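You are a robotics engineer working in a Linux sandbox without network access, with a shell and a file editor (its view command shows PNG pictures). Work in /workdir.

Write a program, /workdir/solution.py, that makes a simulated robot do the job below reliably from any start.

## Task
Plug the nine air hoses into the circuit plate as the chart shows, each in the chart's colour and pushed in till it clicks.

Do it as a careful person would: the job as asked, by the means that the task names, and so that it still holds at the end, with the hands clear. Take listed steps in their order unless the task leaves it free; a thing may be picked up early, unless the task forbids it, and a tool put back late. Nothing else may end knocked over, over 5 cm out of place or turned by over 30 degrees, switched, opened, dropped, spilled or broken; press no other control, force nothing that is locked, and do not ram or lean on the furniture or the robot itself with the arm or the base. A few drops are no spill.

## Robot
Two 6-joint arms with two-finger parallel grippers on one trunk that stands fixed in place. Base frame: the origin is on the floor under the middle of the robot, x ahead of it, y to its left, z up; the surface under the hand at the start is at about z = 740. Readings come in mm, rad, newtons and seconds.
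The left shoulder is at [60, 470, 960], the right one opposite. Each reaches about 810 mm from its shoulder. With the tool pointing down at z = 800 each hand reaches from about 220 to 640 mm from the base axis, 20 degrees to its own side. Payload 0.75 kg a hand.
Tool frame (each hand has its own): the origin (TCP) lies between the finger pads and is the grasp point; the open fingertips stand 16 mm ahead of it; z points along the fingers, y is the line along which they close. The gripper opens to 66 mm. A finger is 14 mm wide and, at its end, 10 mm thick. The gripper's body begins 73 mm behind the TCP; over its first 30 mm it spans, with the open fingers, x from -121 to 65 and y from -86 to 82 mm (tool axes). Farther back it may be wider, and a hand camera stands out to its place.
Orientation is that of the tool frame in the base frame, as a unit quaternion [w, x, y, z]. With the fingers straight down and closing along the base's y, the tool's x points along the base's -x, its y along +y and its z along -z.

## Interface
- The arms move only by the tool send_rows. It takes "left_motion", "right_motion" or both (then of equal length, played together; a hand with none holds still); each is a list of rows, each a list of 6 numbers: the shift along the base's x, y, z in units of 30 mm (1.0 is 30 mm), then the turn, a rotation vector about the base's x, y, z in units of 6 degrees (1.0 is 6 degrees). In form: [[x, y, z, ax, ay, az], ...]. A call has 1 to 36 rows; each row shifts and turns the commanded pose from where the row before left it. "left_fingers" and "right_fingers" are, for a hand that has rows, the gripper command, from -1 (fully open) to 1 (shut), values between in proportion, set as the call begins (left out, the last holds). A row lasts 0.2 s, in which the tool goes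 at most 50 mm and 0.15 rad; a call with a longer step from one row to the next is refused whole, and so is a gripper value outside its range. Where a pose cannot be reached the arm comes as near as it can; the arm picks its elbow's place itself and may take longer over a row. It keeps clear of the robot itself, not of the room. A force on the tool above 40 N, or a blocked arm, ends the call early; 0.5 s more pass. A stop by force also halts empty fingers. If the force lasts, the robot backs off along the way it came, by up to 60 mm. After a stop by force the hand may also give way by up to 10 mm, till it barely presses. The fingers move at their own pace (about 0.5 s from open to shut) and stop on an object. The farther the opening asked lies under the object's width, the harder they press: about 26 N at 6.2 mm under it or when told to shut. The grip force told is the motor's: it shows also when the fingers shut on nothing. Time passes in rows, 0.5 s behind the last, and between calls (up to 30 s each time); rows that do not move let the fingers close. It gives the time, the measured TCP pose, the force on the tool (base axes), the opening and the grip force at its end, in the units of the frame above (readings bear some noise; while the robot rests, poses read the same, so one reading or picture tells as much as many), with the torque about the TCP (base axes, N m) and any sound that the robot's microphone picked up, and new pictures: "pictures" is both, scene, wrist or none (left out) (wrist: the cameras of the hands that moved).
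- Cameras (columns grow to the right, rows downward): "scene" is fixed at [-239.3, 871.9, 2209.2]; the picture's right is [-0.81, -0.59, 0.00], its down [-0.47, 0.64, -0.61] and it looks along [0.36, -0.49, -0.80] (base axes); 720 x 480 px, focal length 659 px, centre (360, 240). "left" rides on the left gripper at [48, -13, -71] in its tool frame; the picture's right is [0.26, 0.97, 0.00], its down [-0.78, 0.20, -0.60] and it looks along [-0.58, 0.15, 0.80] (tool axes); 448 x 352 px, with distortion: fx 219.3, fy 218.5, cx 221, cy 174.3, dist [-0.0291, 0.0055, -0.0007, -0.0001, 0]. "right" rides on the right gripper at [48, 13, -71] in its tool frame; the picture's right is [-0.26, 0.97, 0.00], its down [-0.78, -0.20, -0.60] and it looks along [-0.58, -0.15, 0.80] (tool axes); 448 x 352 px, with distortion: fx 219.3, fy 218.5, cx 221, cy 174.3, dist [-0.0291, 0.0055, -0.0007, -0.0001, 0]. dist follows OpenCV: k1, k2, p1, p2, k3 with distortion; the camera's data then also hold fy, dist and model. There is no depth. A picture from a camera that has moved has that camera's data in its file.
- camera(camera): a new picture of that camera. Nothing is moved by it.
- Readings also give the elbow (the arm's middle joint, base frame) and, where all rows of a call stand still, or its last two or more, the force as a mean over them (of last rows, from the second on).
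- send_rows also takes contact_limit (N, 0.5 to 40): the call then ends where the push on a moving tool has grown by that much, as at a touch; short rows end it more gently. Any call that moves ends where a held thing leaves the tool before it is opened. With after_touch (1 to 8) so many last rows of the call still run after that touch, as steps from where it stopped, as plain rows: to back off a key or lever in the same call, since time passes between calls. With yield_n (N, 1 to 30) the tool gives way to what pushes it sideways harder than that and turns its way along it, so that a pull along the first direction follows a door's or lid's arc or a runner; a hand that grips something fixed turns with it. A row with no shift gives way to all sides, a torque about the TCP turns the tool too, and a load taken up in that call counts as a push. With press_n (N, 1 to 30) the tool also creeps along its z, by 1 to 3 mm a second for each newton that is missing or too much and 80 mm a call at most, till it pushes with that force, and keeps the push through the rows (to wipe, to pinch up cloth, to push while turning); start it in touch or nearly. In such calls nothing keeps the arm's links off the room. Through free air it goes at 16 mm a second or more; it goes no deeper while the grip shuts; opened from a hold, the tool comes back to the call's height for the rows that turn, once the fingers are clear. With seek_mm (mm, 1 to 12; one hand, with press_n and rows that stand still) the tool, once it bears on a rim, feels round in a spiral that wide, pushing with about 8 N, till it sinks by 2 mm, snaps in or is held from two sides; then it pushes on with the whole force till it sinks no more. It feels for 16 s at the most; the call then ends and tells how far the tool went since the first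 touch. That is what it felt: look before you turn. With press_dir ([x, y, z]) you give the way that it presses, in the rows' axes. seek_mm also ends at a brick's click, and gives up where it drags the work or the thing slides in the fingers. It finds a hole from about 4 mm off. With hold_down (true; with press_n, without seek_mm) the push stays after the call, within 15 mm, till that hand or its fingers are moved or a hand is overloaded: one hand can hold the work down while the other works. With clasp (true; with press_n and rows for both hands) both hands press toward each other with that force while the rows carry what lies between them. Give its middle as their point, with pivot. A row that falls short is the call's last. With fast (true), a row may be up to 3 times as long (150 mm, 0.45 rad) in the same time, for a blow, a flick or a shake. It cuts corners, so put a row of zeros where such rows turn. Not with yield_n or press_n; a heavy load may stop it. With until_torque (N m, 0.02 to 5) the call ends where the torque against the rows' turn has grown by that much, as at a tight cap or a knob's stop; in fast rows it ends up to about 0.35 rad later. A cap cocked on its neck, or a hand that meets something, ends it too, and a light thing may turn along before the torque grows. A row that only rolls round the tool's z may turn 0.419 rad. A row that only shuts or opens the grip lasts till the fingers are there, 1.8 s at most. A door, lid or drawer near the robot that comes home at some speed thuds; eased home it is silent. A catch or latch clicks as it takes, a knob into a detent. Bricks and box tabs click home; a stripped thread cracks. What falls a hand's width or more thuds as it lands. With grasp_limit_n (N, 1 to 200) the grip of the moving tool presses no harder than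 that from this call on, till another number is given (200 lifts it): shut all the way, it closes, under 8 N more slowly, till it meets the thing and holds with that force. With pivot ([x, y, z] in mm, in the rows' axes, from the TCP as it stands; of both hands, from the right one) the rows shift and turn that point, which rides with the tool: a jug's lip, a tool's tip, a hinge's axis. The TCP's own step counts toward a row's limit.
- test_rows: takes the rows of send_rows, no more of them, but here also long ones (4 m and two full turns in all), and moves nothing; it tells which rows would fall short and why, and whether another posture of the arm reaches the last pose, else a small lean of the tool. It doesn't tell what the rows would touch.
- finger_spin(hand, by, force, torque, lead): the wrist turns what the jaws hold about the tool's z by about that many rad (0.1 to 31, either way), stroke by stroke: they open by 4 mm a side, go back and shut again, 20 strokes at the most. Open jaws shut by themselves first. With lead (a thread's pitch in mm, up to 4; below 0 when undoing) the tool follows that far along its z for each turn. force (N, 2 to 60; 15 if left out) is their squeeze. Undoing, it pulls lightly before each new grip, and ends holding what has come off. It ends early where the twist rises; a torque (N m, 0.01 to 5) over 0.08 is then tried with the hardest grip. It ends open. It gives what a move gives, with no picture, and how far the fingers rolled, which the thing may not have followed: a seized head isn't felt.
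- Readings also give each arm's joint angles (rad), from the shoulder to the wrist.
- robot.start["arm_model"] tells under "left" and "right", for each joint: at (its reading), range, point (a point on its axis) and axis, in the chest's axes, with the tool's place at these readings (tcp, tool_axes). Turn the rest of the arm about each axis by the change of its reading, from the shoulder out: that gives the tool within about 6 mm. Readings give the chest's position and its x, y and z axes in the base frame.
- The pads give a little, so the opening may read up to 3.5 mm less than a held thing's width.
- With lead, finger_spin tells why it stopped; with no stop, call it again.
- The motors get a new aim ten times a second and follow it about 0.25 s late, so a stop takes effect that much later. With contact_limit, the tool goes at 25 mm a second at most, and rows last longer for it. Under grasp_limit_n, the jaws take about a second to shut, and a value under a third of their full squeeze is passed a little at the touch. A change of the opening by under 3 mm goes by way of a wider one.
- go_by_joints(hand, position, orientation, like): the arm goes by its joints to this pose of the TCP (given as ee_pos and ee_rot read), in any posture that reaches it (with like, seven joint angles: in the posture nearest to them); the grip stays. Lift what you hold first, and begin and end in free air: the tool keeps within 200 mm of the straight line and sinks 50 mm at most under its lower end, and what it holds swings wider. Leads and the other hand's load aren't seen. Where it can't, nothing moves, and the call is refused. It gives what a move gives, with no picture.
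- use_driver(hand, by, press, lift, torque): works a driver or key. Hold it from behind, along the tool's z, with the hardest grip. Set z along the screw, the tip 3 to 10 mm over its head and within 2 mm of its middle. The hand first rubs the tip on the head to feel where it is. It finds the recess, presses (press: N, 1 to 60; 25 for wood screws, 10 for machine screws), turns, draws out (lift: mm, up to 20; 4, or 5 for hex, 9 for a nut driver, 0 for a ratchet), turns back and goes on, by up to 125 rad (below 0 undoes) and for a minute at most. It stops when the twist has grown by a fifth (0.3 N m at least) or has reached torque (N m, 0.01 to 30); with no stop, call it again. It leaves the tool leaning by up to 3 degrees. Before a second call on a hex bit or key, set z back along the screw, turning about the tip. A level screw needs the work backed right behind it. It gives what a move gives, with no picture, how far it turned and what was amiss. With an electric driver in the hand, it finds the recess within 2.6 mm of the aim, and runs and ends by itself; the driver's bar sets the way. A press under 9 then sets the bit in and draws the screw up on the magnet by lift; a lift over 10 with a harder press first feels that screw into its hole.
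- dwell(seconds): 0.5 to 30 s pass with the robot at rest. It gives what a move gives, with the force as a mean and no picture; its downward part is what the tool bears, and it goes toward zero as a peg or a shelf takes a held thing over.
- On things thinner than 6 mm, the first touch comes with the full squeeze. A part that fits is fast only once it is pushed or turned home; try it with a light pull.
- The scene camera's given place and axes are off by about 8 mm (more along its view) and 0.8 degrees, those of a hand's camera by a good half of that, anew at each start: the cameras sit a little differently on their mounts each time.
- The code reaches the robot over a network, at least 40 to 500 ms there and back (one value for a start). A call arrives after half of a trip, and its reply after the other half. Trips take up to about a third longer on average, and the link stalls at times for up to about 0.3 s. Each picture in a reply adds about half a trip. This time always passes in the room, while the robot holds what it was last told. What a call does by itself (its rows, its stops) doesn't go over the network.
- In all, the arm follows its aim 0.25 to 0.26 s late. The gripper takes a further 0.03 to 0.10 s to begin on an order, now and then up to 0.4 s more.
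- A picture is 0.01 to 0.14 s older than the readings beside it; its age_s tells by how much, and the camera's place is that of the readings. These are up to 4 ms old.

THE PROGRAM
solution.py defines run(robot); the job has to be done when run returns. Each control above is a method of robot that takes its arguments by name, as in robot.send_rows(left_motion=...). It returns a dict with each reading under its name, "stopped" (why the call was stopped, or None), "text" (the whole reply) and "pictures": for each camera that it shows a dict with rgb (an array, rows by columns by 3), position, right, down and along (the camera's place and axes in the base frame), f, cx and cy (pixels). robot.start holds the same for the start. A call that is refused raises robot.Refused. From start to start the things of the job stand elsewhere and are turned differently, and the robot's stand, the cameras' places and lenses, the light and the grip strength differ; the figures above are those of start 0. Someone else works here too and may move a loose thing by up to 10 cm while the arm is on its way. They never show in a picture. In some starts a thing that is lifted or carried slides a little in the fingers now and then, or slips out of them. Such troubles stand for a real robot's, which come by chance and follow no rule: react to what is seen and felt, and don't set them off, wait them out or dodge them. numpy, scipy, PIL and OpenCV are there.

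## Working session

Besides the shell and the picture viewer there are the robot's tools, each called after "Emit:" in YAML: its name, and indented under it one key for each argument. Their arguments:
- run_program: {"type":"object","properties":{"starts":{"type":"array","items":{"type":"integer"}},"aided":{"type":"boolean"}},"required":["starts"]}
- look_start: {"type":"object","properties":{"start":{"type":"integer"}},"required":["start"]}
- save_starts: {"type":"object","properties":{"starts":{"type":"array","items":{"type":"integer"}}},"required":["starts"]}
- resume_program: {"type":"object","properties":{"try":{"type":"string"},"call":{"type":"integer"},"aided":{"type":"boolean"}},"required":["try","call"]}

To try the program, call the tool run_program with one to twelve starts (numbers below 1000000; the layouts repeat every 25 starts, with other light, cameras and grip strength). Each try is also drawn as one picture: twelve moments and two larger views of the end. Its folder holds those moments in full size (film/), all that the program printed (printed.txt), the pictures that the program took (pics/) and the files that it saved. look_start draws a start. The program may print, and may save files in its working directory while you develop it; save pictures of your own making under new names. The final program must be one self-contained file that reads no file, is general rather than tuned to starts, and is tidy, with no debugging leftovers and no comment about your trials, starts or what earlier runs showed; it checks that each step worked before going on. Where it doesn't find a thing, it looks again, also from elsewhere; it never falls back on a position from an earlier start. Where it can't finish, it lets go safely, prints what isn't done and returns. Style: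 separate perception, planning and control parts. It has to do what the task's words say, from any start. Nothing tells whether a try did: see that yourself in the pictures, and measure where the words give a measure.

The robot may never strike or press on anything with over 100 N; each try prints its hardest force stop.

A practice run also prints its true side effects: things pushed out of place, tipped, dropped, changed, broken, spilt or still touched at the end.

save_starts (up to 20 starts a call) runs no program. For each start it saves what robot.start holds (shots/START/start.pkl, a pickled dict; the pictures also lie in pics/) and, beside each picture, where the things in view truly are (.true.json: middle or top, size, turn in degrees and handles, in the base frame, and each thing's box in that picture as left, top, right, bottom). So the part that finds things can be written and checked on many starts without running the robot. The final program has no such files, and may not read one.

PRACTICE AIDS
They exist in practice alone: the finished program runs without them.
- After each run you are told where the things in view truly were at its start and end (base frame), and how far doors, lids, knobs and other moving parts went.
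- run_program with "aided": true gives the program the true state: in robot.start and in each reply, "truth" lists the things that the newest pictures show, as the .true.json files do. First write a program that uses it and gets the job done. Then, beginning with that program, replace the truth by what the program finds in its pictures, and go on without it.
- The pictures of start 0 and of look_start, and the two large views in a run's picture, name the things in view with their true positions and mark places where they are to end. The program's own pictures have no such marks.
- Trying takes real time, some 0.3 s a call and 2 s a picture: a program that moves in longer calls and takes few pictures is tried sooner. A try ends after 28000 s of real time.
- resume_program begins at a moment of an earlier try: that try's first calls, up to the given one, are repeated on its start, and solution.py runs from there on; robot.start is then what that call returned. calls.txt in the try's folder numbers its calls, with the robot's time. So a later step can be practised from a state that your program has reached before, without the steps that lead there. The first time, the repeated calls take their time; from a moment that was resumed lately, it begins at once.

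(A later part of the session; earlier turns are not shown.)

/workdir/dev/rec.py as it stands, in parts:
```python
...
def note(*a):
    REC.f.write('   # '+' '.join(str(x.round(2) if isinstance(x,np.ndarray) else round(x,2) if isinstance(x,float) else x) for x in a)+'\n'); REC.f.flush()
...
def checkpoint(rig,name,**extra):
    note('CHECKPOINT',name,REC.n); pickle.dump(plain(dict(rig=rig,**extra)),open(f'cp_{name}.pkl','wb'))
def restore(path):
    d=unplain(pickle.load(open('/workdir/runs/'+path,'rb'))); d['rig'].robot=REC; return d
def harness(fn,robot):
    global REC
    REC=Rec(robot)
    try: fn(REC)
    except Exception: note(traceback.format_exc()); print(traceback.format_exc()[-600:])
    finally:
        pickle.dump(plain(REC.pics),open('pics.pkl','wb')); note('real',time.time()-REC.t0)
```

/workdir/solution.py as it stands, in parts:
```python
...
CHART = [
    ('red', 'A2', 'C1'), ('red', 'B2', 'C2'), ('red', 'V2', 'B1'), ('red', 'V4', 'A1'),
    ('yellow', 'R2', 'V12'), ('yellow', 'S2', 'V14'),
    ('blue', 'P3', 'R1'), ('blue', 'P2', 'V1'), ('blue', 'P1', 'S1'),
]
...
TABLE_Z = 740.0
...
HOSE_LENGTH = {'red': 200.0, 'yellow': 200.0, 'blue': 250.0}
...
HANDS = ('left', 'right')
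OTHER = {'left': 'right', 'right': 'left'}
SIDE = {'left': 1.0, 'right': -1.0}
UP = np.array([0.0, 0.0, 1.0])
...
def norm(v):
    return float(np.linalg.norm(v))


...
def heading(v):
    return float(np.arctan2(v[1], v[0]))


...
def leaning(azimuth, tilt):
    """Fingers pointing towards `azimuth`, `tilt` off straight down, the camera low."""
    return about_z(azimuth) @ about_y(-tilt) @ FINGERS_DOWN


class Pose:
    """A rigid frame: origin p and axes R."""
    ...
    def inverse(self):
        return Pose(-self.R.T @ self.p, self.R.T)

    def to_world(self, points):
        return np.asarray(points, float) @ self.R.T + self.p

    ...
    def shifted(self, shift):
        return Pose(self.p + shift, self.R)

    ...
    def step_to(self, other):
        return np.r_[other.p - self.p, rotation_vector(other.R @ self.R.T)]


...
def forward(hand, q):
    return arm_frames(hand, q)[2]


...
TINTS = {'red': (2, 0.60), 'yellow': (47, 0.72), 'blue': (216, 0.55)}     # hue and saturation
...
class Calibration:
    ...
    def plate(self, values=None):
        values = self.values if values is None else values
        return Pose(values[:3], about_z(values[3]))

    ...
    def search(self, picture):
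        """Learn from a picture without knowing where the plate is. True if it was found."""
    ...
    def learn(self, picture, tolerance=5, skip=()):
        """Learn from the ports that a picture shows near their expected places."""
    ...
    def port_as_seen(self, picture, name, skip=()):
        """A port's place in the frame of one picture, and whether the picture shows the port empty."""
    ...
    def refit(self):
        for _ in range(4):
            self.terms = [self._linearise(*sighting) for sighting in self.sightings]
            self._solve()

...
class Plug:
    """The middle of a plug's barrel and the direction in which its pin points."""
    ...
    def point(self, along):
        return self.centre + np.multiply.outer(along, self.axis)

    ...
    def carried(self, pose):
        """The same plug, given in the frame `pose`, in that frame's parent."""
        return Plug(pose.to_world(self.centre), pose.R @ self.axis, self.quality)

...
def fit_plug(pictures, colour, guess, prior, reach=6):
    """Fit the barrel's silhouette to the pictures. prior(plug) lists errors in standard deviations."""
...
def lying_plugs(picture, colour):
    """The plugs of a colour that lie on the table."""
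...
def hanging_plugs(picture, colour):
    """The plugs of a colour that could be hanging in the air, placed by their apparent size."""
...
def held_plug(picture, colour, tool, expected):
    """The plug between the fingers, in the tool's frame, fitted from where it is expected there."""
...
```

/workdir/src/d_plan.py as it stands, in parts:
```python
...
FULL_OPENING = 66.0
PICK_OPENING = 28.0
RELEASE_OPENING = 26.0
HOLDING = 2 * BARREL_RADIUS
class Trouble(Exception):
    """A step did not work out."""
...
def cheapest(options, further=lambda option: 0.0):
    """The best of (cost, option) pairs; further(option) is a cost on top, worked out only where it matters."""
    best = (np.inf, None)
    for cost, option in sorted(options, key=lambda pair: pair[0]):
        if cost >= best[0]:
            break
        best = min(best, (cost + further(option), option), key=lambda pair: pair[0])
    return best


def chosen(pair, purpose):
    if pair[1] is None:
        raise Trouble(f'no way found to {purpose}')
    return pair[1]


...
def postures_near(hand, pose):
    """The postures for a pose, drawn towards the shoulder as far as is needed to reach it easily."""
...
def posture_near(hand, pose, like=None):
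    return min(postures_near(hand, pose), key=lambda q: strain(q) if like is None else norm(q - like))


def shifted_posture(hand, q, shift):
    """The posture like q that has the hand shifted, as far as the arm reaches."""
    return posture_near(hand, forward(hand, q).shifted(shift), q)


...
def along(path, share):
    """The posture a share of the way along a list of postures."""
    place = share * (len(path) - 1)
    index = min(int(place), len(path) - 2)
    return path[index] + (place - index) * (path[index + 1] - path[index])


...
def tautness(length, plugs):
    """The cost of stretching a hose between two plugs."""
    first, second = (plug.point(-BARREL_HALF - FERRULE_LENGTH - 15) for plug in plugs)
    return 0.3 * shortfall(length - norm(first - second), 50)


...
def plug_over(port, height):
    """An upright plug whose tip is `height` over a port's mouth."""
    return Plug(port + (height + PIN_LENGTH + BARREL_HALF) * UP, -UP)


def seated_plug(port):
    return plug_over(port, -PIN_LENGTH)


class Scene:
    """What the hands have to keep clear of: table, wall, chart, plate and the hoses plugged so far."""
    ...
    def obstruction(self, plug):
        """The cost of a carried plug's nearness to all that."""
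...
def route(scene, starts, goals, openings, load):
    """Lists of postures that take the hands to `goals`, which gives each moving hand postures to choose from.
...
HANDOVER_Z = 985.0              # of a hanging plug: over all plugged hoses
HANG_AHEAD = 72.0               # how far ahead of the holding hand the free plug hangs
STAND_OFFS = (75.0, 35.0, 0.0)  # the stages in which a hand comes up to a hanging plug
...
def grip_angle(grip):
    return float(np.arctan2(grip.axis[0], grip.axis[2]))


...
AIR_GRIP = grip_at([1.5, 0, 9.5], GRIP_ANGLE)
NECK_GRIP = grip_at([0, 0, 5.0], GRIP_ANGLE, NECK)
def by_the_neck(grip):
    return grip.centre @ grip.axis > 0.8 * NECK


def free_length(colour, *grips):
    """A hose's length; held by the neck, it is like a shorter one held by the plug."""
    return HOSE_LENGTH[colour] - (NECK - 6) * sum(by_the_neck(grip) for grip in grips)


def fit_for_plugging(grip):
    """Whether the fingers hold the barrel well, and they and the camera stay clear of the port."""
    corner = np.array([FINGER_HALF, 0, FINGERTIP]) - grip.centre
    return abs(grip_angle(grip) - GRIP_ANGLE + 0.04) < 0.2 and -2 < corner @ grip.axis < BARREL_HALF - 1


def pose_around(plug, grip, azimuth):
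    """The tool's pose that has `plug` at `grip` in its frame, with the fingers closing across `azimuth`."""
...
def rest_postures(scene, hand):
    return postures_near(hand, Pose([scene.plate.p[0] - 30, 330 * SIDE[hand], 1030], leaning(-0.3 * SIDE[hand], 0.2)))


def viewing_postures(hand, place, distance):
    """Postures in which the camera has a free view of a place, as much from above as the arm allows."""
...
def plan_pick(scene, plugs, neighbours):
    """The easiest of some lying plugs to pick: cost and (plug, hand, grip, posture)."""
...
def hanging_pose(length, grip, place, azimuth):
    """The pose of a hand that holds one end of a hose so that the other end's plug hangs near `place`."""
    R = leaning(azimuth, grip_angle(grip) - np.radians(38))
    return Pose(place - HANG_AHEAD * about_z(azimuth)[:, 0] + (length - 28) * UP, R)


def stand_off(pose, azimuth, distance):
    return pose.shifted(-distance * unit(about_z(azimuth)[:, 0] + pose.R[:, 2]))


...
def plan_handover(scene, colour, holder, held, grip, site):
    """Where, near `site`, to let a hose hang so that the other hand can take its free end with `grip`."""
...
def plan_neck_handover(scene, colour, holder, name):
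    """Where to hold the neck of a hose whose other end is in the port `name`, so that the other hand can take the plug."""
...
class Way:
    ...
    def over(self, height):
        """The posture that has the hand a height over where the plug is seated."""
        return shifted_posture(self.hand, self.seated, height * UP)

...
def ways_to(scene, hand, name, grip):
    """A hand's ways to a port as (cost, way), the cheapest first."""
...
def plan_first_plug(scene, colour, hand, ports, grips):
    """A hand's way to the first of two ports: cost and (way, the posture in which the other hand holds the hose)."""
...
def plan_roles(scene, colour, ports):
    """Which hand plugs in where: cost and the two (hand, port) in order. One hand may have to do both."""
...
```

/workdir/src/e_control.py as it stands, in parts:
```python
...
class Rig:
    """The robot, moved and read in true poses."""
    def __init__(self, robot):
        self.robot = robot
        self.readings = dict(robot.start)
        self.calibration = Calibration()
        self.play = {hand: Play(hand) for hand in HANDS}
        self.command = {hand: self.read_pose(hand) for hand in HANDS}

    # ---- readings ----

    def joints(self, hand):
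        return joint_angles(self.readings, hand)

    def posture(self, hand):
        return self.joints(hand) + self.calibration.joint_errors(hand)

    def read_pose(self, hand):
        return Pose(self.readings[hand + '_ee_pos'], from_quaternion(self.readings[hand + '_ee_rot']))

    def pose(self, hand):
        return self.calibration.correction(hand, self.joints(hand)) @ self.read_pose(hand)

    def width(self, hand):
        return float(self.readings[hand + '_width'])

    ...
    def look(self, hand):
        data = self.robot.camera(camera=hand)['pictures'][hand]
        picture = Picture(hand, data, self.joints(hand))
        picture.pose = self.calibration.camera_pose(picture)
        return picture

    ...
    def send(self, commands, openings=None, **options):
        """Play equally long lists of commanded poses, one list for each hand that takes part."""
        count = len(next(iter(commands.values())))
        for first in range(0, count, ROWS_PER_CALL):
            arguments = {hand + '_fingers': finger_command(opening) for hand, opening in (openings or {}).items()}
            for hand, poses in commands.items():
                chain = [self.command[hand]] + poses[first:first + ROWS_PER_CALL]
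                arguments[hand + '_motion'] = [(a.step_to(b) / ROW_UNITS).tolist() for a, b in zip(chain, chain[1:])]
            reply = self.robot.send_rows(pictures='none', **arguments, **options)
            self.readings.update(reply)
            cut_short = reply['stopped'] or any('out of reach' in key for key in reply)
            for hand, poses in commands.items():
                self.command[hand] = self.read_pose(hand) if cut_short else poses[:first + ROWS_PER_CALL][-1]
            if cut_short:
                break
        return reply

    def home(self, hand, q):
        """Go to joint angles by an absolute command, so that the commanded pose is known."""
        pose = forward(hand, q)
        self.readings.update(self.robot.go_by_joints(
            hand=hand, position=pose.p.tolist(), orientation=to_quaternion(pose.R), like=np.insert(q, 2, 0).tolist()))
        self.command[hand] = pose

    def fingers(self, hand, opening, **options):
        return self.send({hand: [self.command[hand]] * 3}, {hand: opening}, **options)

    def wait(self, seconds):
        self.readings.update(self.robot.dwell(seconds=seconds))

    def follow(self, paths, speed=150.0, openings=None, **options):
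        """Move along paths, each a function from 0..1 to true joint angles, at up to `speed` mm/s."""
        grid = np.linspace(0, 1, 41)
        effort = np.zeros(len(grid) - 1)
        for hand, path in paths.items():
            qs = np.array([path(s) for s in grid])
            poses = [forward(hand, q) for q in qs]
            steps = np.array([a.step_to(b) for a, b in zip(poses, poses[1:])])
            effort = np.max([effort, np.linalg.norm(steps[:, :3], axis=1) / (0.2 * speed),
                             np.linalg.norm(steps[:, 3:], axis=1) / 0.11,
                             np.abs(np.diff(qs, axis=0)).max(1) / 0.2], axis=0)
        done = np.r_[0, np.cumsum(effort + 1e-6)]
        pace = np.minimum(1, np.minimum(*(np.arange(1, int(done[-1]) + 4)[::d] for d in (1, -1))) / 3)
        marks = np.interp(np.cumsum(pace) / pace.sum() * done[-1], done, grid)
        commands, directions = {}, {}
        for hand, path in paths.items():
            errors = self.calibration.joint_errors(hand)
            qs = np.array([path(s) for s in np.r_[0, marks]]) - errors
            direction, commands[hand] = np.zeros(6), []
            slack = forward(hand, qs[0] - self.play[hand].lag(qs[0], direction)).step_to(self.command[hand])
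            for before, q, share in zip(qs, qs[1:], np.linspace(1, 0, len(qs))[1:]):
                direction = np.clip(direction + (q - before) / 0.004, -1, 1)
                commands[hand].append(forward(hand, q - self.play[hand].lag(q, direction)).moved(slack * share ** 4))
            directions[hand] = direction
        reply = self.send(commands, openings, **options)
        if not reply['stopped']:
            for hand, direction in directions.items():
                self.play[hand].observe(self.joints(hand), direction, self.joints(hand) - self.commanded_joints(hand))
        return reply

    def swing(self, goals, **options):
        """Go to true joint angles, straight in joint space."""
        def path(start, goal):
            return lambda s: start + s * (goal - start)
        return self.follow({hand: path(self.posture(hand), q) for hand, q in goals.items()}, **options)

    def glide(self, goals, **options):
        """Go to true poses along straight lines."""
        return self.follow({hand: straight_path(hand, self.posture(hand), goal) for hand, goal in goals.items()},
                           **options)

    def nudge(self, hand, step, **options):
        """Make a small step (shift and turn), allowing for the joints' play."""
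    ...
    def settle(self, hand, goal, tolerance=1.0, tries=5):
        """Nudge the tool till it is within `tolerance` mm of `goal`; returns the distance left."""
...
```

```bash
cd /workdir; python3 - <<'E'
import re
s=open('src/d_plan.py').read()
s=s.replace("""        if cost >= best[0]:
            break""","""        if cost > best[0] - 0.7:
            break""")
open('src/d_plan.py','w').write(s)
s=open('src/e_control.py').read()
s=s.replace("""        self.command = {hand: self.read_pose(hand) for hand in HANDS}

    # ---- readings ----
""","""        self.command = {hand: self.read_pose(hand) for hand in HANDS}
        self.openings = {hand: FULL_OPENING for hand in HANDS}
        self.sounds = ''

    # ---- readings ----

    def take_in(self, reply):
        self.readings.update(reply)
        self.sounds += ' ' + str(reply.get('heard', ''))
        return reply

    def heard(self, sound):
        \"\"\"Whether a sound has been heard since this was last asked.\"\"\"
        before, self.sounds = self.sounds, self.sounds.replace(sound, '')
        return before != self.sounds
""")
s=s.replace("""        data = self.robot.camera(camera=hand)['pictures'][hand]
""","""        data = self.take_in(self.robot.camera(camera=hand))['pictures'][hand]
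""")
s=s.replace("""            reply = self.robot.send_rows(pictures='none', **arguments, **options)
            self.readings.update(reply)
            cut_short = reply['stopped'] or any('out of reach' in key for key in reply)
""","""            reply = self.take_in(self.robot.send_rows(pictures='none', **arguments, **options))
            self.openings.update(openings or {})
            cut_short = reply['stopped'] or 'press_n' in options or any('out of reach' in key for key in reply)
""")
s=s.replace("self.readings.update(self.robot.go_by_joints(","self.take_in(self.robot.go_by_joints(")
s=s.replace("self.readings.update(self.robot.dwell(","self.take_in(self.robot.dwell(")
s=s.replace('"""Move along paths, each a function from 0..1 to true joint angles, at up to `speed` mm/s."""','"""Move along paths, each a list of true joint angles, at up to `speed` mm/s."""')
s=s.replace("qs = np.array([path(s) for s in grid])","qs = np.array([along(path, s) for s in grid])")
s=s.replace("qs = np.array([path(s) for s in np.r_[0, marks]]) - errors","qs = np.array([along(path, s) for s in np.r_[0, marks]]) - errors")
a=s.index("    def swing(self"); b=s.index("    def glide(self")
s=s[:a]+s[b:]
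open('src/e_control.py','w').write(s)
E
cat > src/f_job.py <<'E'


# =============================================================================
# Control: the skills
# =============================================================================

# Views of the plate for the left hand (mirrored for the right): place from the plate's origin, azimuth and tilt.
PLATE_VIEWS = [((-30, 90, 108), -20, 0), ((-10, 60, 98), -55, 10), ((0, 60, 68), -80, 45),
               ((-30, 30, 68), -15, 45), ((20, 150, 108), -95, 10)]
# Where to look for hoses on the table, from the plate's origin, for the left hand (mirrored for the right).
TABLE_VIEWS = [(-30, 345), (150, 345), (-60, 460), (130, 460), (-80, 250), (260, 330)]


class Skills:
    """What the two hands can do with a hose. Every skill checks its result and raises Trouble if it fails."""

    def __init__(self, rig):
        self.rig = rig
        self.seated = set()                             # ports that have their plug
        self.grips = {hand: None for hand in HANDS}     # the plug that a hand holds, in its tool frame
        self.colour = None                              # of the hose in hand
        self.sighted = {}                               # for each colour, the view that last showed it
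        self.random = np.random.default_rng(0)

    @property
    def scene(self):
        return Scene(self.rig.calibration.plate(), self.seated)

    def holders(self):
        """The hands that hold the hose, going by their openings."""
        for hand, grip in self.grips.items():
            if grip and not (1.5 < self.rig.width(hand) < 10 if by_the_neck(grip) else 9.5 < self.rig.width(hand) < 16):
                self.grips[hand] = None
        return [hand for hand in HANDS if self.grips[hand]]

    def require_hold(self, *hands):
        if not set(hands) <= set(self.holders()):
            raise Trouble('the hose is not in the fingers')

    def anchors(self):
        """The ports in which the hose in hand is seated."""
        return [name for _, *ports in CHART if not self.seated.issuperset(ports) for name in ports if name in self.seated]

    # ---- moving about ----

    def travel(self, goals, speed=160.0, openings=None):
        """Take hands to one of their goal postures, clear of the scene and without stretching the hose."""
        rig, scene, holders = self.rig, self.scene, self.holders()
        fixed = [seated_plug(scene.port(name)) for name in self.anchors()]

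        def load(poses):
            ends = fixed + [AIR_GRIP.carried(poses[hand]) for hand in holders]
            cost = sum(scene.obstruction(self.grips[hand].carried(poses[hand])) for hand in holders)
            if holders and len(ends) == 1:
                hanging = ends[0].point(-HANG_AHEAD)[:2], ends[0].centre[2] - HOSE_LENGTH[self.colour] + 28
                cost += scene.obstruction(Plug(np.r_[hanging], -UP))
            if holders and len(ends) == 2:
                cost += tautness(free_length(self.colour, *(self.grips[hand] for hand in holders)), ends)
            return cost

        widths = {hand: HOLDING if hand in holders else max(rig.openings[hand], (openings or {}).get(hand, 0))
                  for hand in HANDS}
        paths = route(scene, {hand: rig.posture(hand) for hand in HANDS}, goals, widths, load)
        self.check(rig.follow(paths, min(speed, 120.0) if set(holders) & set(goals) else speed, openings))

    def glide(self, goals, speed=80.0, **options):
        self.check(self.rig.glide(goals, speed=speed, **options))

    @staticmethod
    def check(reply):
        if reply['stopped']:
            raise Trouble(f"a move was stopped: {reply['stopped']}")

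    def rest(self, *hands):
        self.travel({hand: rest_postures(self.scene, hand) for hand in hands}, 200.0)

    # ---- looking ----

    def survey(self, hand):
        """Find the plate and calibrate an arm on its ports."""
        calibration, good = self.rig.calibration, 0
        for count, (place, azimuth, tilt) in enumerate(PLATE_VIEWS * 4):
            offset = np.multiply(place, [1, SIDE[hand], 1]) + (count >= 5) * self.random.uniform([-60, -60, 0], 60)
            pose = Pose(calibration.plate().p + offset, leaning(np.radians(azimuth) * SIDE[hand], np.radians(tilt)))
            self.travel({hand: postures_near(hand, pose)}, 200.0)
            picture = self.rig.look(hand)
            good += calibration.search(picture) if good < 2 else len(calibration.learn(picture, 8)) >= 3
            if good == len(PLATE_VIEWS):
                calibration.refit()
                return self.rest(hand)
        raise Trouble(f'the {hand} camera does not find the plate')

    def find_hose(self):
        """Look over the table till a plug that can be picked is in view."""
        views = [(hand, view) for view in TABLE_VIEWS for hand in HANDS[::-1]]
        options = []
        for hand, (x, y) in sorted(views, key=lambda view: view != self.sighted.get(self.colour)):
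            place = np.r_[self.scene.plate.p[:2] + [x, y * SIDE[hand]], TABLE_Z]
            self.travel({hand: viewing_postures(hand, place, 235)}, 200.0, {hand: FULL_OPENING})
            picture = self.rig.look(hand)
            plugs = {colour: lying_plugs(picture, colour) for colour in TINTS}
            self.sighted.update({colour: (hand, (x, y)) for colour in plugs if plugs[colour] and colour not in self.sighted})
            options.append(plan_pick(self.scene, plugs[self.colour], sum(plugs.values(), [])))
            if cheapest(options)[0] < 15 * len(options):
                break
        return chosen(cheapest(options), f'pick a {self.colour} hose')

    def inspect_grip(self, hand, picture=None):
        """Measure anew how the plug sits in the fingers."""
        picture = picture or self.rig.look(hand)
        grip = held_plug(picture, self.colour, self.rig.pose(hand), self.grips[hand])
        if norm(grip.tip - self.grips[hand].tip) > 2:
            grip = held_plug(picture, self.colour, self.rig.pose(hand), grip)
        self.grips[hand] = grip
        return grip

    # ---- taking hold and letting go ----

    def close(self, hand, grip):
        self.rig.fingers(hand, 0)
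        self.grips[hand] = grip
        if hand not in self.holders():
            self.rig.fingers(hand, RELEASE_OPENING)
            return False
        if not by_the_neck(grip):
            self.inspect_grip(hand)
        return True

    def pick(self):
        """Pick a hose off the table by one plug and lift it till it hangs."""
        rig = self.rig
        plug, hand, grip, q = self.find_hose()
        if rig.pose(OTHER[hand]).p[2] < 1000:
            self.rest(OTHER[hand])
        self.travel({hand: [shifted_posture(hand, q, 50 * UP)]}, openings={hand: PICK_OPENING})
        for height in (14, 5):
            seen = [(norm(other.centre - plug.centre), other) for other in lying_plugs(rig.look(hand), self.colour)]
            distance, other = cheapest(seen)
            if distance > 20 or other.axis @ plug.axis < 0.8:
                self.glide({hand: rig.pose(hand).shifted(50 * UP)})
                raise Trouble('the plug is not where it was')
            plug = other
            goal = pose_around(plug, grip, heading(-plug.axis))
            if height > 10:
                self.glide({hand: goal.shifted(height * UP)}, 60.0)
            else:
                rig.settle(hand, goal.shifted(height * UP), 1.5, 2)
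        rig.settle(hand, goal, 1.2, 2)
        held = self.close(hand, plug.carried(rig.pose(hand).inverse()))
        self.glide({hand: goal.shifted(70 * UP - 25 * plug.axis)})
        if not held:
            raise Trouble('the fingers missed the plug')
        place = np.r_[plug.point(-60 - HANG_AHEAD)[:2], HANDOVER_Z]
        pose = hanging_pose(HOSE_LENGTH[self.colour], self.grips[hand], place, heading(-plug.axis))
        self.check(rig.follow({hand: [rig.posture(hand), posture_near(hand, pose, rig.posture(hand))]}, 120.0))
        self.require_hold(hand)

    def hand_over(self, handover):
        """Let the free plug hang where planned and take hold of it with the other hand."""
        rig, taker, azimuth = self.rig, handover.taker, handover.azimuth
        self.travel({handover.holder: [handover.holding]})
        plug, pictures = Plug(handover.place, -UP), []
        for distance in STAND_OFFS:
            goal = stand_off(pose_around(plug, handover.grip, azimuth), azimuth, distance)
            if pictures:
                self.glide({taker: goal}, 60.0)
            else:
                self.travel({taker: [posture_near(taker, goal, handover.taking)]}, openings={taker: FULL_OPENING})
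                rig.wait(1.0)
            self.require_hold(handover.holder)
            pictures.append(rig.look(taker))
            miss, seen = cheapest([(norm(other.centre - plug.centre), other)
                                   for other in hanging_plugs(pictures[-1], self.colour)])
            if miss > (70 if len(pictures) == 1 else 25):
                self.back_off(taker, azimuth, 80 - distance)
                raise Trouble('the hanging plug is not in view')
            plug = Plug(seen.centre, -UP) if len(pictures) == 1 else fit_plug(pictures[-2:], self.colour, seen, hanging_prior)
        rig.settle(taker, pose_around(plug, handover.grip, azimuth), 1.2, 3)
        if not self.close(taker, plug.carried(rig.pose(taker).inverse())):
            self.back_off(taker, azimuth, 75)
            raise Trouble('the fingers missed the hanging plug')
        if by_the_neck(self.grips[handover.holder]) and self.anchors():
            self.let_go(handover.holder)
        else:
            self.glide({handover.holder: rig.pose(handover.holder).shifted(-45 * UP)})

    def back_off(self, hand, azimuth, distance):
        self.glide({hand: stand_off(self.rig.pose(hand), azimuth, distance)})

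    def let_go(self, hand, opening=RELEASE_OPENING):
        """Open, draw the fingers back and go out of the way."""
        self.rig.fingers(hand, opening)
        self.grips[hand] = None
        pose = self.rig.pose(hand)
        self.glide({hand: pose.shifted(-60 * pose.R[:, 2])})
        self.rest(hand)

    def pass_on(self, hand, site):
        """With both hands on the hose, leave it hanging from the other one."""
        holder = OTHER[hand]
        handover = chosen(plan_handover(self.scene, self.colour, holder, self.grips[holder], self.grips[hand], site),
                          'pass the hose on')
        self.travel({hand: [handover.taking], holder: [shifted_posture(holder, handover.holding, -40 * UP)]})
        self.require_hold(holder)
        self.let_go(hand, FULL_OPENING)

    # ---- plugging in ----

    def bring_first(self, hand, ports):
        """Bring a hand's plug over the first port, and the other end near it."""
        other = OTHER[hand]
        way, waiting = chosen(plan_first_plug(self.scene, self.colour, hand, ports, self.grips), f'reach {ports[0]}')
        self.travel({hand: [way.over(100)], other: [shifted_posture(other, waiting, 55 * UP)]})
        self.require_hold(hand, other)
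        self.glide({hand: forward(hand, way.over(45)), other: forward(other, waiting)})
        return way

    def bring_second(self, hand, name):
        way = chosen(cheapest(ways_to(self.scene, hand, name, self.grips[hand])), f'reach {name}')
        self.travel({hand: [way.over(60)]}, 90.0)
        return way

    def plug_in(self, way):
        """Guide the plug into its port by the camera and push till it clicks."""
        rig, hand = self.rig, way.hand

        def aim(height):
            return pose_around(plug_over(port, height), self.grips[hand], way.azimuth)

        def tip():
            return rig.pose(hand).to_world(self.grips[hand].tip) - port

        port = way.port
        for attempt in range(5):
            self.glide({hand: aim(16)}, 60.0)
            self.require_hold(hand)
            picture = rig.look(hand)
            grip = self.inspect_grip(hand, picture)
            if not fit_for_plugging(grip):
                raise Trouble('the plug has shifted in the fingers')
            port, _ = rig.calibration.port_as_seen(picture, way.name, self.seated)
            port = port + (attempt > 1) * np.r_[self.random.uniform(-2, 2, 2), 0]
            note('held', P(grip), 'port', _, port - way.port, 'tip', tip())
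            for height in (9, 5, 2.5):
                rig.nudge(hand, rig.pose(hand).step_to(aim(height)))
                note('tip', tip())
            rig.heard('snap')
            rig.send({hand: [rig.command[hand]] * 3}, press_n=8, seek_mm=3, press_dir=[0, 0, -1])
            note('seek', tip())
            if rig.heard('snap'):
                self.seated.add(way.name)
                return
            self.glide({hand: rig.pose(hand).shifted((10 - tip()[2]) * UP)}, 40.0)
        raise Trouble(f'the plug does not click into {way.name}')


# =============================================================================
# Control: the job
# =============================================================================

class Job:
    """Works through the chart, choosing each step from what the hands hold and which ports are done."""

    def __init__(self, robot):
        self.skills = Skills(Rig(robot))
        self.roles = {}

    def prepare(self):
        skills = self.skills
        for hand in HANDS:
            skills.rig.home(hand, min(rest_postures(skills.scene, hand), key=strain))
        for hand in HANDS:
            skills.survey(hand)

    def step(self, colour, ports):
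        """Do the next thing for one hose."""
        skills = self.skills
        skills.colour, scene, grips, holders = colour, skills.scene, skills.grips, skills.holders()
        site = (scene.port(ports[0]) + scene.port(ports[1])) / 2
        free = [name for name in ports if name not in skills.seated]
        if len(free) == 1:
            if not holders:
                raise Trouble('lost')
            hand = holders[0]
            if by_the_neck(grips[hand]):
                skills.hand_over(chosen(plan_neck_handover(scene, colour, hand, skills.anchors()[0]), 'take the plug'))
            else:
                skills.plug_in(skills.bring_second(hand, free[0]))
                skills.let_go(hand)
            return
        if ports not in self.roles:
            self.roles[ports] = chosen(plan_roles(scene, colour, ports), f'reach {ports[0]} and {ports[1]}')
        (first, name), (second, last) = self.roles[ports]
        wanted = {hand: AIR_GRIP if hand in (first, second) else NECK_GRIP for hand in HANDS}
        amiss = [hand for hand in holders
                 if not (by_the_neck(grips[hand]) if wanted[hand] is NECK_GRIP else fit_for_plugging(grips[hand]))]
        if not holders:
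            skills.pick()
        elif len(holders) == 1:
            hand = holders[0]
            skills.hand_over(chosen(plan_handover(scene, colour, hand, grips[hand], wanted[OTHER[hand]], site), 'hand over'))
        elif amiss:
            skills.pass_on(amiss[0], site)
        else:
            skills.plug_in(skills.bring_first(first, (name, last)))
            skills.let_go(first)
E
cat > dev/x7.py <<'E'
E6=np.array([1,1,1,57,57,57])
def P(pl): return f'{pl.centre.round(1)} ax{pl.axis.round(2)*1} q{pl.quality:.2f} ang {np.degrees(np.arctan2(pl.axis[0],pl.axis[2])):.1f}'
def _wrap(cls,name,after=None):
    f=getattr(cls,name)
    def g(self,*a,**k):
        note('>>',name,*[x for x in a if isinstance(x,(str,tuple))]); r=f(self,*a,**k)
        if after: after(self,a,r)
        return r
    setattr(cls,name,g)
for _n in ('survey','pick','hand_over','let_go','pass_on','bring_first','bring_second','plug_in'): _wrap(Skills,_n)
_wrap(Skills,'close',lambda s,a,r: note('expected',P(a[1]),'got',r and P(s.grips[a[0]])))
_wrap(Skills,'find_hose',lambda s,a,r: note(P(r[0]),r[1],np.degrees(grip_angle(r[2]))))
_wrap(Rig,'settle',lambda s,a,r: note('left',s.pose(a[0]).step_to(a[1])*E6))
def save(job,name):
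    sk=job.skills; checkpoint(sk.rig,name,state={k:v for k,v in sk.__dict__.items() if k not in('rig','random')},roles=job.roles)
def reload(robot,path):
    d=restore(path); job=Job(robot); job.skills.rig=d['rig']; job.skills.__dict__.update(d['state']); job.roles=d['roles']; return job
def go(robot):
    if RESUME: job=reload(robot,RESUME)
    else: job=Job(robot); job.prepare()
    troubles=0
    for colour,*ports in CHART[:NH]:
        while not job.skills.seated.issuperset(ports):
            save(job,str(REC.n))
            try: job.step(colour,tuple(ports))
            except Trouble as e:
                note('TROUBLE',e); print('TROUBLE',REC.n,e); troubles+=1
                if troubles>=MAXT: return
    save(job,str(REC.n)); print('done')
def run(robot): harness(go,robot)
E
cat > dev/mk.sh <<'E'
#!/bin/bash
cd /workdir; (cat src/[a-z]_*.py dev/rec.py dev/$1.py; echo "RESUME=None;NH=9;MAXT=2"; echo "$2") > solution.py; python3 -m py_compile solution.py
E
dev/mk.sh x7 "NH=2"
```

```text
(no output)
```

Emit:
run_program:
  starts: [0,8]

```text
start 0: the program ran to its end; ended at 260 s after 125 calls; force stops 0; side effects: air red4 b is still touched; picture: runs/015_start0/film.png
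truly, at the start (base frame, mm): air hose middle [443.0, 358.0, 743.0]; hose plug middle [298.0, 351.0, 747.0], turned -87.0 degrees; hose plug middle [588.0, 365.0, 747.0], turned -87.0 degrees; air hose middle [397.0, 312.0, 743.0]; hose plug middle [252.0, 307.0, 747.0], turned -88.0 degrees; hose plug middle [542.0, 316.0, 747.0], turned -88.0 degrees; air hose middle [457.0, 256.0, 743.0]; hose plug middle [315.0, 284.0, 747.0], turned -101.0 degrees; hose plug middle [600.0, 228.0, 747.0], turned -101.0 degrees; air hose middle [395.0, 214.0, 743.0]; hose plug middle [275.0, 211.0, 747.0], turned -89.0 degrees; hose plug middle [515.0, 217.0, 747.0], turned -89.0 degrees; air hose middle [395.0, 175.0, 743.0]; hose plug middle [274.0, 176.0, 747.0], turned -90.0 degrees; hose plug middle [515.0, 175.0, 747.0], turned -90.0 degrees; air hose middle [363.0, -332.0, 743.0]
truly, at the end (base frame, mm): air hose middle [443.0, 358.0, 743.0]; hose plug middle [298.0, 351.0, 747.0], turned -87.0 degrees; hose plug middle [588.0, 365.0, 747.0], turned -87.0 degrees; air hose middle [397.0, 312.0, 743.0]; hose plug middle [252.0, 307.0, 747.0], turned -88.0 degrees; hose plug middle [542.0, 316.0, 747.0], turned -88.0 degrees; air hose middle [457.0, 256.0, 743.0]; hose plug middle [315.0, 284.0, 747.0], turned -101.0 degrees; hose plug middle [600.0, 228.0, 747.0], turned -101.0 degrees; air hose middle [395.0, 214.0, 743.0]; hose plug middle [515.0, 217.0, 747.0], turned -89.0 degrees; air hose middle [395.0, 175.0, 743.0]; hose plug middle [515.0, 175.0, 747.0], turned -90.0 degrees; air hose middle [363.0, -332.0, 743.0]; hose plug middle [243.0, -336.0, 747.0], turned -88.0 degrees; hose plug middle [483.0, -328.0, 747.0], turned -88.0 degrees
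TROUBLE 116 the plug has shifted in the fingers
TROUBLE 125 the hanging plug is not in view

start 8: the program ran to its end; ended at 186 s after 89 calls; force stops 3, the hardest at 40 N; side effects: air red3 a is still touched; air red3 b is still touched; picture: runs/015_start8/film.png
truly, at the start (base frame, mm): air hose middle [547.0, 321.0, 743.0]; hose plug middle [402.0, 328.0, 747.0], turned -93.0 degrees; hose plug middle [692.0, 313.0, 747.0], turned -93.0 degrees; air hose middle [501.0, 274.0, 743.0]; hose plug middle [356.0, 290.0, 747.0], turned -96.0 degrees; hose plug middle [645.0, 258.0, 747.0], turned -96.0 degrees; air hose middle [490.0, 232.0, 743.0]; hose plug middle [346.0, 246.0, 747.0], turned -96.0 degrees; hose plug middle [635.0, 218.0, 747.0], turned -96.0 degrees; air hose middle [464.0, 198.0, 743.0]; hose plug middle [344.0, 212.0, 747.0], turned -97.0 degrees; hose plug middle [583.0, 184.0, 747.0], turned -97.0 degrees; air hose middle [460.0, 145.0, 743.0]; hose plug middle [340.0, 153.0, 747.0], turned -94.0 degrees; hose plug middle [580.0, 137.0, 747.0], turned -94.0 degrees; air hose middle [452.0, -356.0, 743.0]
truly, at the end (base frame, mm): air hose middle [547.0, 321.0, 743.0]; hose plug middle [402.0, 328.0, 747.0], turned -93.0 degrees; hose plug middle [692.0, 313.0, 747.0], turned -93.0 degrees; air hose middle [501.0, 274.0, 743.0]; hose plug middle [356.0, 290.0, 747.0], turned -96.0 degrees; hose plug middle [645.0, 258.0, 747.0], turned -96.0 degrees; air hose middle [490.0, 232.0, 743.0]; hose plug middle [346.0, 246.0, 747.0], turned -96.0 degrees; hose plug middle [635.0, 218.0, 747.0], turned -96.0 degrees; air hose middle [464.0, 198.0, 743.0]; hose plug middle [344.0, 212.0, 747.0], turned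 -97.0 degrees; hose plug middle [583.0, 184.0, 747.0], turned -97.0 degrees; air hose middle [460.0, 145.0, 743.0]; hose plug middle [340.0, 153.0, 747.0], turned -94.0 degrees; hose plug middle [580.0, 137.0, 747.0], turned -94.0 degrees; air hose middle [452.0, -356.0, 743.0]
TROUBLE 88 a move was stopped: stopped in row 5 (right hand): the force on the tool passed its limit at 40 N (the readings are from after the stop); the commanded pose is now the measured one
send(commands, openings, **options)
  File "solution.py", line 1246, in send
    reply = self.take_in(self.robot.send_rows(pictures='none', **arguments, **options))
                         ~~~~~~~~~~~~~~~~~~~~^^^^^^^^^^^^^^^^^^^^^^^^^^^^^^^^^^^^^^^^^
  File "solution.py", line 1656, in call
    o=getattr(s.r,name)(**k); s.n+=1; s.last.update(o)
    return self._answer()
           ~~~~~~~~~~~~^^
Refused: row 9 steps farther than a row can; nothing moved
```

```bash
cd /workdir; sed -n '22,$p' runs/015_start0/log.txt | cut -c1-220
```

```text
20 send_rows t=46.6 right n=13 p=[330.9, -104.7, 859.6] F=[-1.3, -4.8, 1.8] w=66.2   
21 camera {'camera': 'right'}
22 send_rows t=51.4 right n=18 p=[382.2, -219.1, 901.0] F=[0.0, 0.0, -4.4] w=66.2   
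23 camera {'camera': 'right'}
24 send_rows t=56.0 right n=15 p=[331.3, -328.9, 1030.0] F=[3.9, 1.9, 0.5] w=66.2   
   # CHECKPOINT 24 24
   # >> pick
   # >> find_hose
25 send_rows t=59.4 right n=8 p=[356.0, -413.8, 892.2] F=[-5.0, -0.6, 0.3] w=66.2 {'right_fingers': -1.0}  
26 camera {'camera': 'right'}
   # [ 362.2 -428.8  745.2] ax[-1.   -0.08 -0.03] q1.00 ang -92.0 right 54.0
27 send_rows t=62.1 right n=5 p=[369.7, -425.4, 804.1] F=[-6.2, -0.4, 1.4] w=28.0 {'right_fingers': 0.1515151515151515}  
28 camera {'camera': 'right'}
29 send_rows t=64.4 right n=5 p=[369.4, -426.3, 769.6] F=[-5.8, 0.3, 2.2] w=28.0   
30 camera {'camera': 'right'}
   # >> settle right
31 send_rows t=66.0 right n=3 p=[371.6, -423.9, 758.8] F=[7.3, 0.8, -5.1] w=28.0   
32 send_rows t=67.0 right n=2 p=[369.3, -424.7, 760.7] F=[7.8, 0.6, -4.1] w=28.0   
   # left [ 0.58 -0.74  0.26  0.09  0.01 -0.19]
   # >> settle right
33 send_rows t=68.2 right n=3 p=[370.9, -425.9, 756.4] F=[-6.3, -1.0, 6.3] w=28.0   
   # left [-0.99  0.48 -0.43 -0.18  0.14  0.13]
   # >> close right
34 send_rows t=69.6 right n=3 p=[371.0, -425.7, 756.4] F=[-6.4, -0.7, 6.8] w=12.5 {'right_fingers': 1.0}  
35 camera {'camera': 'right'}
   # expected [ 0.6  0.5 13. ] ax[ 0.81 -0.    0.59] q1.00 ang 54.2 got [ 1.   0.1 13.5] ax[0.87 0.   0.49] q0.96 ang 60.5
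36 send_rows t=71.9 right n=7 p=[395.9, -423.5, 824.5] F=[-0.7, -0.3, -4.5] w=12.5   
37 send_rows t=75.9 right n=17 p=[421.0, -421.2, 1158.6] F=[1.1, -0.1, -3.9] w=12.5   
   # CHECKPOINT 37 37
   # >> hand_over
38 send_rows t=80.5 right n=19 p=[378.3, -56.0, 1157.6] F=[-6.8, -9.5, -8.8] w=12.4   
39 send_rows t=85.2 left n=20 p=[454.6, 75.9, 1015.2] F=[-9.4, 5.4, -1.3] w=66.0 {'left_fingers': -1.0}  
40 dwell t=86.8  {'seconds': 1.0}  
41 camera {'camera': 'left'}
42 send_rows t=89.2 left n=6 p=[441.8, 34.1, 998.8] F=[-8.2, 5.1, -0.6] w=66.0   
43 camera {'camera': 'left'}
44 send_rows t=91.6 left n=6 p=[428.2, 3.0, 988.0] F=[-10.4, 7.8, -2.6] w=66.0   
45 camera {'camera': 'left'}
   # >> settle left
46 send_rows t=93.2 left n=3 p=[430.5, 4.3, 986.3] F=[12.4, -8.8, 0.3] w=66.0   
47 send_rows t=94.2 left n=2 p=[428.0, 3.1, 990.5] F=[13.0, -8.3, 1.1] w=66.0   
48 send_rows t=95.8 left n=4 p=[427.6, 3.5, 986.3] F=[5.0, -3.6, 1.4] w=66.0   
   # left [ 0.47 -0.33  2.77 -0.02 -0.12 -0.22]
   # >> close left
49 send_rows t=97.3 left n=3 p=[427.4, 3.6, 986.3] F=[-6.8, 4.7, 1.3] w=13.0 {'left_fingers': 1.0}  
50 camera {'camera': 'left'}
   # expected [-0.7  0.5  7.8] ax[0.81 0.   0.59] q0.90 ang 54.0 got [-1.9  0.5  8.6] ax[ 0.83 -0.    0.56] q0.81 ang 55.7
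51 send_rows t=99.2 right n=5 p=[378.3, -55.3, 1113.9] F=[8.0, 10.1, 6.6] w=12.4   
   # CHECKPOINT 51 51
   # >> bring_first left ('C1', 'A2')
52 send_rows t=102.6 left n=12 p=[527.0, 111.2, 910.3] F=[11.6, -4.0, -0.2] w=12.9 right n=12 p=[449.3, 91.3, 982.8] F=[0.3, 0.7, 2.1] w=12.4   
53 send_rows t=104.5 left n=6 p=[526.3, 110.5, 854.5] F=[2.5, -0.1, 1.8] w=12.9 right n=6 p=[446.7, 95.5, 929.5] F=[0.1, 1.1, 1.6] w=12.4   
   # >> plug_in
54 send_rows t=105.9 left n=4 p=[524.8, 111.1, 834.7] F=[-6.5, 3.5, 2.5] w=12.9   
55 camera {'camera': 'left'}
   # held [-1.7  0.7  9.1] ax[ 0.82 -0.01  0.58] q0.75 ang 54.7 port True [-0.3   0.26 -0.73] tip [-2.63 -1.07 15.22]
56 send_rows t=107.2 left n=2 p=[528.6, 112.2, 828.6] F=[-7.7, 4.3, 2.9] w=12.9   
   # tip [1.66 0.51 9.01]
57 send_rows t=108.2 left n=2 p=[528.2, 111.6, 825.8] F=[1.6, 0.2, 1.9] w=12.9   
   # tip [ 1.57 -0.07  6.21]
58 send_rows t=109.3 left n=2 p=[526.4, 112.0, 821.4] F=[-1.9, 0.5, 1.9] w=12.9   
   # tip [-0.55  0.44  1.73]
59 send_rows t=118.7 left n=3 p=[526.9, 111.9, 811.2] F=[-1.5, -0.2, 1.0] w=12.9 {'press_n': 8, 'seek_mm': 3, 'press_dir': [0, 0, -1]} stopped in row 3 (left hand): it sank and bears again, or is held from two sides; the
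   # seek [-0.02 -0.19 -8.37]
   # >> let_go left
60 send_rows t=120.1 left n=3 p=[526.9, 111.8, 811.4] F=[1.6, -0.5, -0.4] w=26.5 {'left_fingers': 0.21212121212121215}  
61 send_rows t=121.9 left n=6 p=[534.0, 159.7, 857.0] F=[8.7, -3.1, -4.4] w=26.5   
62 send_rows t=126.2 left n=18 p=[335.1, 331.3, 1041.7] F=[4.5, -1.7, 1.2] w=26.5   
   # CHECKPOINT 62 62
   # >> bring_second right A2
63 send_rows t=128.1 right n=6 p=[446.2, 95.4, 881.4] F=[-3.8, -3.1, 2.5] w=12.4   
   # >> plug_in
64 send_rows t=129.9 right n=6 p=[445.3, 94.5, 844.3] F=[-0.9, -0.3, 3.0] w=12.4   
65 camera {'camera': 'right'}
   # held [ 1.2  0.4 13.6] ax[0.86 0.01 0.52] q0.75 ang 58.9 port False [0. 0. 0.] tip [-0.06  0.97 20.16]
66 send_rows t=131.3 right n=3 p=[444.3, 92.8, 829.3] F=[-5.0, -6.4, 3.7] w=12.4   
   # tip [-1.35 -1.58  4.88]
67 send_rows t=132.3 right n=2 p=[445.8, 95.1, 829.3] F=[-4.7, -7.3, 3.7] w=12.4   
   # tip [0.22 0.66 4.88]
68 send_rows t=133.3 right n=2 p=[446.2, 94.6, 827.7] F=[-1.3, -2.3, 2.0] w=12.4   
   # tip [0.67 0.03 3.27]
69 send_rows t=140.7 right n=3 p=[445.0, 95.2, 815.8] F=[0.0, -0.4, -0.3] w=12.4 {'press_n': 8, 'seek_mm': 3, 'press_dir': [0, 0, -1]} stopped in row 3 (right hand): it sank and bears again, or is held from two sides; th
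   # seek [ 0.01  1.21 -8.52]
   # >> let_go right
70 send_rows t=142.1 right n=3 p=[445.3, 95.2, 816.1] F=[-0.5, -0.5, -0.8] w=26.4 {'right_fingers': 0.21212121212121215}  
71 send_rows t=143.9 right n=6 p=[427.0, 51.0, 860.7] F=[6.3, 7.3, -5.7] w=26.4   
72 send_rows t=147.9 right n=16 p=[333.8, -324.7, 1045.8] F=[4.8, 3.1, 2.0] w=26.4   
   # CHECKPOINT 72 72
   # >> pick
   # >> find_hose
73 send_rows t=151.3 right n=8 p=[356.6, -412.6, 906.5] F=[0.6, 0.8, 1.4] w=66.0 {'right_fingers': -1.0}  
74 camera {'camera': 'right'}
   # [ 251.6 -496.6  744.8] ax[-0.99 -0.07 -0.07] q0.92 ang -94.3 right 54.0
75 send_rows t=154.4 right n=8 p=[257.9, -490.1, 820.1] F=[2.0, 0.2, 2.4] w=28.1 {'right_fingers': 0.1515151515151515}  
76 camera {'camera': 'right'}
77 send_rows t=156.9 right n=7 p=[259.3, -491.2, 780.7] F=[-5.4, 0.1, 1.4] w=28.1   
78 camera {'camera': 'right'}
   # >> settle right
79 send_rows t=158.7 right n=4 p=[258.5, -492.1, 761.1] F=[-4.4, 1.2, 2.5] w=28.1   
80 send_rows t=159.7 right n=2 p=[260.7, -493.2, 759.7] F=[-2.6, 1.7, 2.9] w=28.1   
   # left [0.27 0.15 0.93 0.23 0.09 0.35]
   # >> settle right
81 send_rows t=160.8 right n=2 p=[261.3, -493.5, 756.4] F=[-4.1, -0.6, 5.5] w=28.1   
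   # left [-0.32  0.45 -0.77 -0.22  0.2  -0.22]
   # >> close right
82 send_rows t=162.2 right n=3 p=[261.3, -493.5, 756.3] F=[-3.6, 1.1, 7.0] w=12.8 {'right_fingers': 1.0}  
83 camera {'camera': 'right'}
   # expected [-0.2  0.4 12.9] ax[0.81 0.   0.58] q1.00 ang 54.2 got [ 0.3  0.  13. ] ax[0.84 0.01 0.54] q0.90 ang 57.3
84 send_rows t=164.5 right n=7 p=[289.8, -487.5, 837.2] F=[-0.8, -0.4, -4.8] w=12.8   
85 send_rows t=168.5 right n=17 p=[316.8, -492.7, 1173.7] F=[0.3, -0.2, -4.1] w=12.8   
   # CHECKPOINT 85 85
   # >> hand_over
86 send_rows t=173.6 right n=21 p=[387.6, -87.4, 1163.8] F=[0.6, 0.7, 1.3] w=12.7   
87 send_rows t=177.2 left n=15 p=[422.1, 39.5, 1026.1] F=[-5.8, 4.2, -1.2] w=65.5 {'left_fingers': -1.0}  
88 dwell t=178.8  {'seconds': 1.0}  
89 camera {'camera': 'left'}
90 send_rows t=181.2 left n=6 p=[433.3, 1.9, 1014.8] F=[-5.4, 5.4, -0.1] w=65.5   
91 camera {'camera': 'left'}
92 send_rows t=183.5 left n=6 p=[436.8, -33.3, 1004.6] F=[-6.9, 7.4, -0.2] w=65.5   
93 camera {'camera': 'left'}
   # >> settle left
94 send_rows t=185.3 left n=3 p=[434.7, -26.8, 989.4] F=[8.9, -7.7, -0.1] w=65.5   
95 send_rows t=186.3 left n=2 p=[430.9, -28.0, 993.7] F=[7.9, -8.4, -1.2] w=65.5   
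   # left [-0.53 -0.82  0.12 -0.47  0.12 -0.22]
   # >> close left
96 send_rows t=187.9 left n=3 p=[431.7, -27.2, 994.4] F=[8.1, -6.7, 0.0] w=12.7 {'left_fingers': 1.0}  
97 camera {'camera': 'left'}
   # expected [ 0.9 -0.7 10.1] ax[ 0.8  -0.    0.59] q0.97 ang 53.6 got [ 2.2  0.3 10.3] ax[ 0.86 -0.01  0.51] q0.92 ang 59.1
98 send_rows t=189.8 right n=5 p=[394.9, -82.0, 1130.2] F=[8.5, 9.4, 6.5] w=12.7   
   # CHECKPOINT 98 98
   # >> bring_first right ('B2', 'C2')
99 send_rows t=194.0 left n=15 p=[529.7, -19.0, 991.9] F=[-6.4, 7.5, 0.2] w=12.7 right n=15 p=[466.0, -66.7, 921.8] F=[-3.9, -4.5, 1.1] w=12.7   
100 send_rows t=196.0 left n=7 p=[530.4, -20.0, 938.9] F=[1.0, -0.7, 1.2] w=12.7 right n=7 p=[462.8, -67.5, 865.3] F=[0.3, 0.7, 3.2] w=12.7   
   # >> plug_in
101 send_rows t=197.6 right n=5 p=[461.7, -67.3, 842.4] F=[-3.6, -4.9, 3.2] w=12.7   
102 camera {'camera': 'right'}
   # held [-0.4  0.1 12.3] ax[ 0.82 -0.01  0.57] q0.77 ang 54.9 port True [-0.39  0.33  0.13] tip [ 1.92  0.18 19.5 ]
103 send_rows t=199.1 right n=3 p=[460.5, -66.6, 832.7] F=[-4.0, -5.8, 2.0] w=12.7   
   # tip [-0.22  0.04  9.38]
104 send_rows t=200.4 right n=3 p=[462.4, -69.8, 827.3] F=[-5.0, -4.0, 2.1] w=12.7   
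   # tip [ 1.44 -3.34  3.88]
105 send_rows t=201.4 right n=2 p=[462.6, -67.3, 826.3] F=[-3.9, -3.4, 2.8] w=12.7   
   # tip [ 1.72 -0.52  2.96]
106 send_rows t=219.3 right n=3 p=[462.0, -66.9, 818.0] F=[-2.3, -1.9, 11.3] w=12.7 {'press_n': 8, 'seek_mm': 3, 'press_dir': [0, 0, -1]}  {'the right tool went since the first touch': [-1.7, -1.5, -5.1]}
   # seek [ 1.67  0.94 -4.95]
107 send_rows t=220.8 right n=4 p=[461.4, -73.4, 825.1] F=[4.4, 5.0, -5.8] w=12.7   
108 send_rows t=222.2 right n=4 p=[461.2, -71.7, 833.3] F=[-0.3, -0.6, -5.9] w=12.7   
109 camera {'camera': 'right'}
   # held [-0.4  0.2 12. ] ax[0.88 0.01 0.47] q0.73 ang 62.2 port True [-0.29  0.31 -0.04] tip [-2.56 -7.17 10.42]
110 send_rows t=224.4 right n=6 p=[461.8, -73.9, 822.0] F=[0.0, 0.5, 5.4] w=12.7   
   # tip [ 0.07 -7.14 -0.07]
111 send_rows t=225.3 right n=2 p=[463.2, -71.7, 821.5] F=[-8.7, -9.9, 13.4] w=12.7   
   # tip [ 2.11 -4.47 -0.32]
112 send_rows t=226.7 right n=4 p=[461.5, -68.3, 822.0] F=[1.9, 1.3, -2.9] w=12.7   
   # tip [ 0.59 -1.14  0.21]
113 send_rows t=236.1 right n=3 p=[459.6, -57.3, 812.7] F=[0.1, 0.2, -0.3] w=12.7 {'press_n': 8, 'seek_mm': 3, 'press_dir': [0, 0, -1]} stopped in row 3 (right hand): it sank and bears again, or is held from two sides; t
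   # seek [-0.45 10.84 -8.63]
114 send_rows t=237.7 right n=5 p=[462.3, -54.1, 842.9] F=[5.0, 5.2, -6.3] w=12.7   
115 send_rows t=239.2 right n=4 p=[463.5, -65.2, 847.2] F=[3.9, 5.5, -6.4] w=12.7   
116 camera {'camera': 'right'}
   # TROUBLE the plug has shifted in the fingers
   # CHECKPOINT 116 116
   # >> pass_on right
117 send_rows t=244.3 left n=19 p=[385.1, 98.7, 1128.5] F=[-5.9, 6.7, -5.1] w=12.7 right n=19 p=[427.2, 32.9, 988.4] F=[-7.1, -5.6, 0.6] w=12.7   
   # >> let_go right
118 send_rows t=245.9 right n=3 p=[429.5, 33.4, 989.6] F=[0.3, -0.5, 1.8] w=66.0 {'right_fingers': -1.0}  
119 send_rows t=247.7 right n=6 p=[443.3, -18.6, 1022.5] F=[8.9, 6.1, -1.1] w=66.0   
120 send_rows t=251.9 right n=18 p=[334.7, -325.8, 1040.8] F=[6.0, 3.3, 1.9] w=66.0   
   # CHECKPOINT 120 120
   # >> hand_over
121 send_rows t=253.5 left n=4 p=[384.4, 98.9, 1168.3] F=[-5.9, 6.6, -8.2] w=12.7   
122 send_rows t=257.1 right n=15 p=[418.0, -33.5, 1016.8] F=[-5.2, -4.8, -1.1] w=66.0 {'right_fingers': -1.0}  
123 dwell t=258.7  {'seconds': 1.0}  
124 camera {'camera': 'right'}
125 send_rows t=260.2 right n=3 p=[420.7, -37.6, 1023.0] F=[7.5, 6.0, -1.5] w=66.0   
   # TROUBLE the hanging plug is not in view
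   # real 408.28
```

View /workdir/runs/015_start0/film.png

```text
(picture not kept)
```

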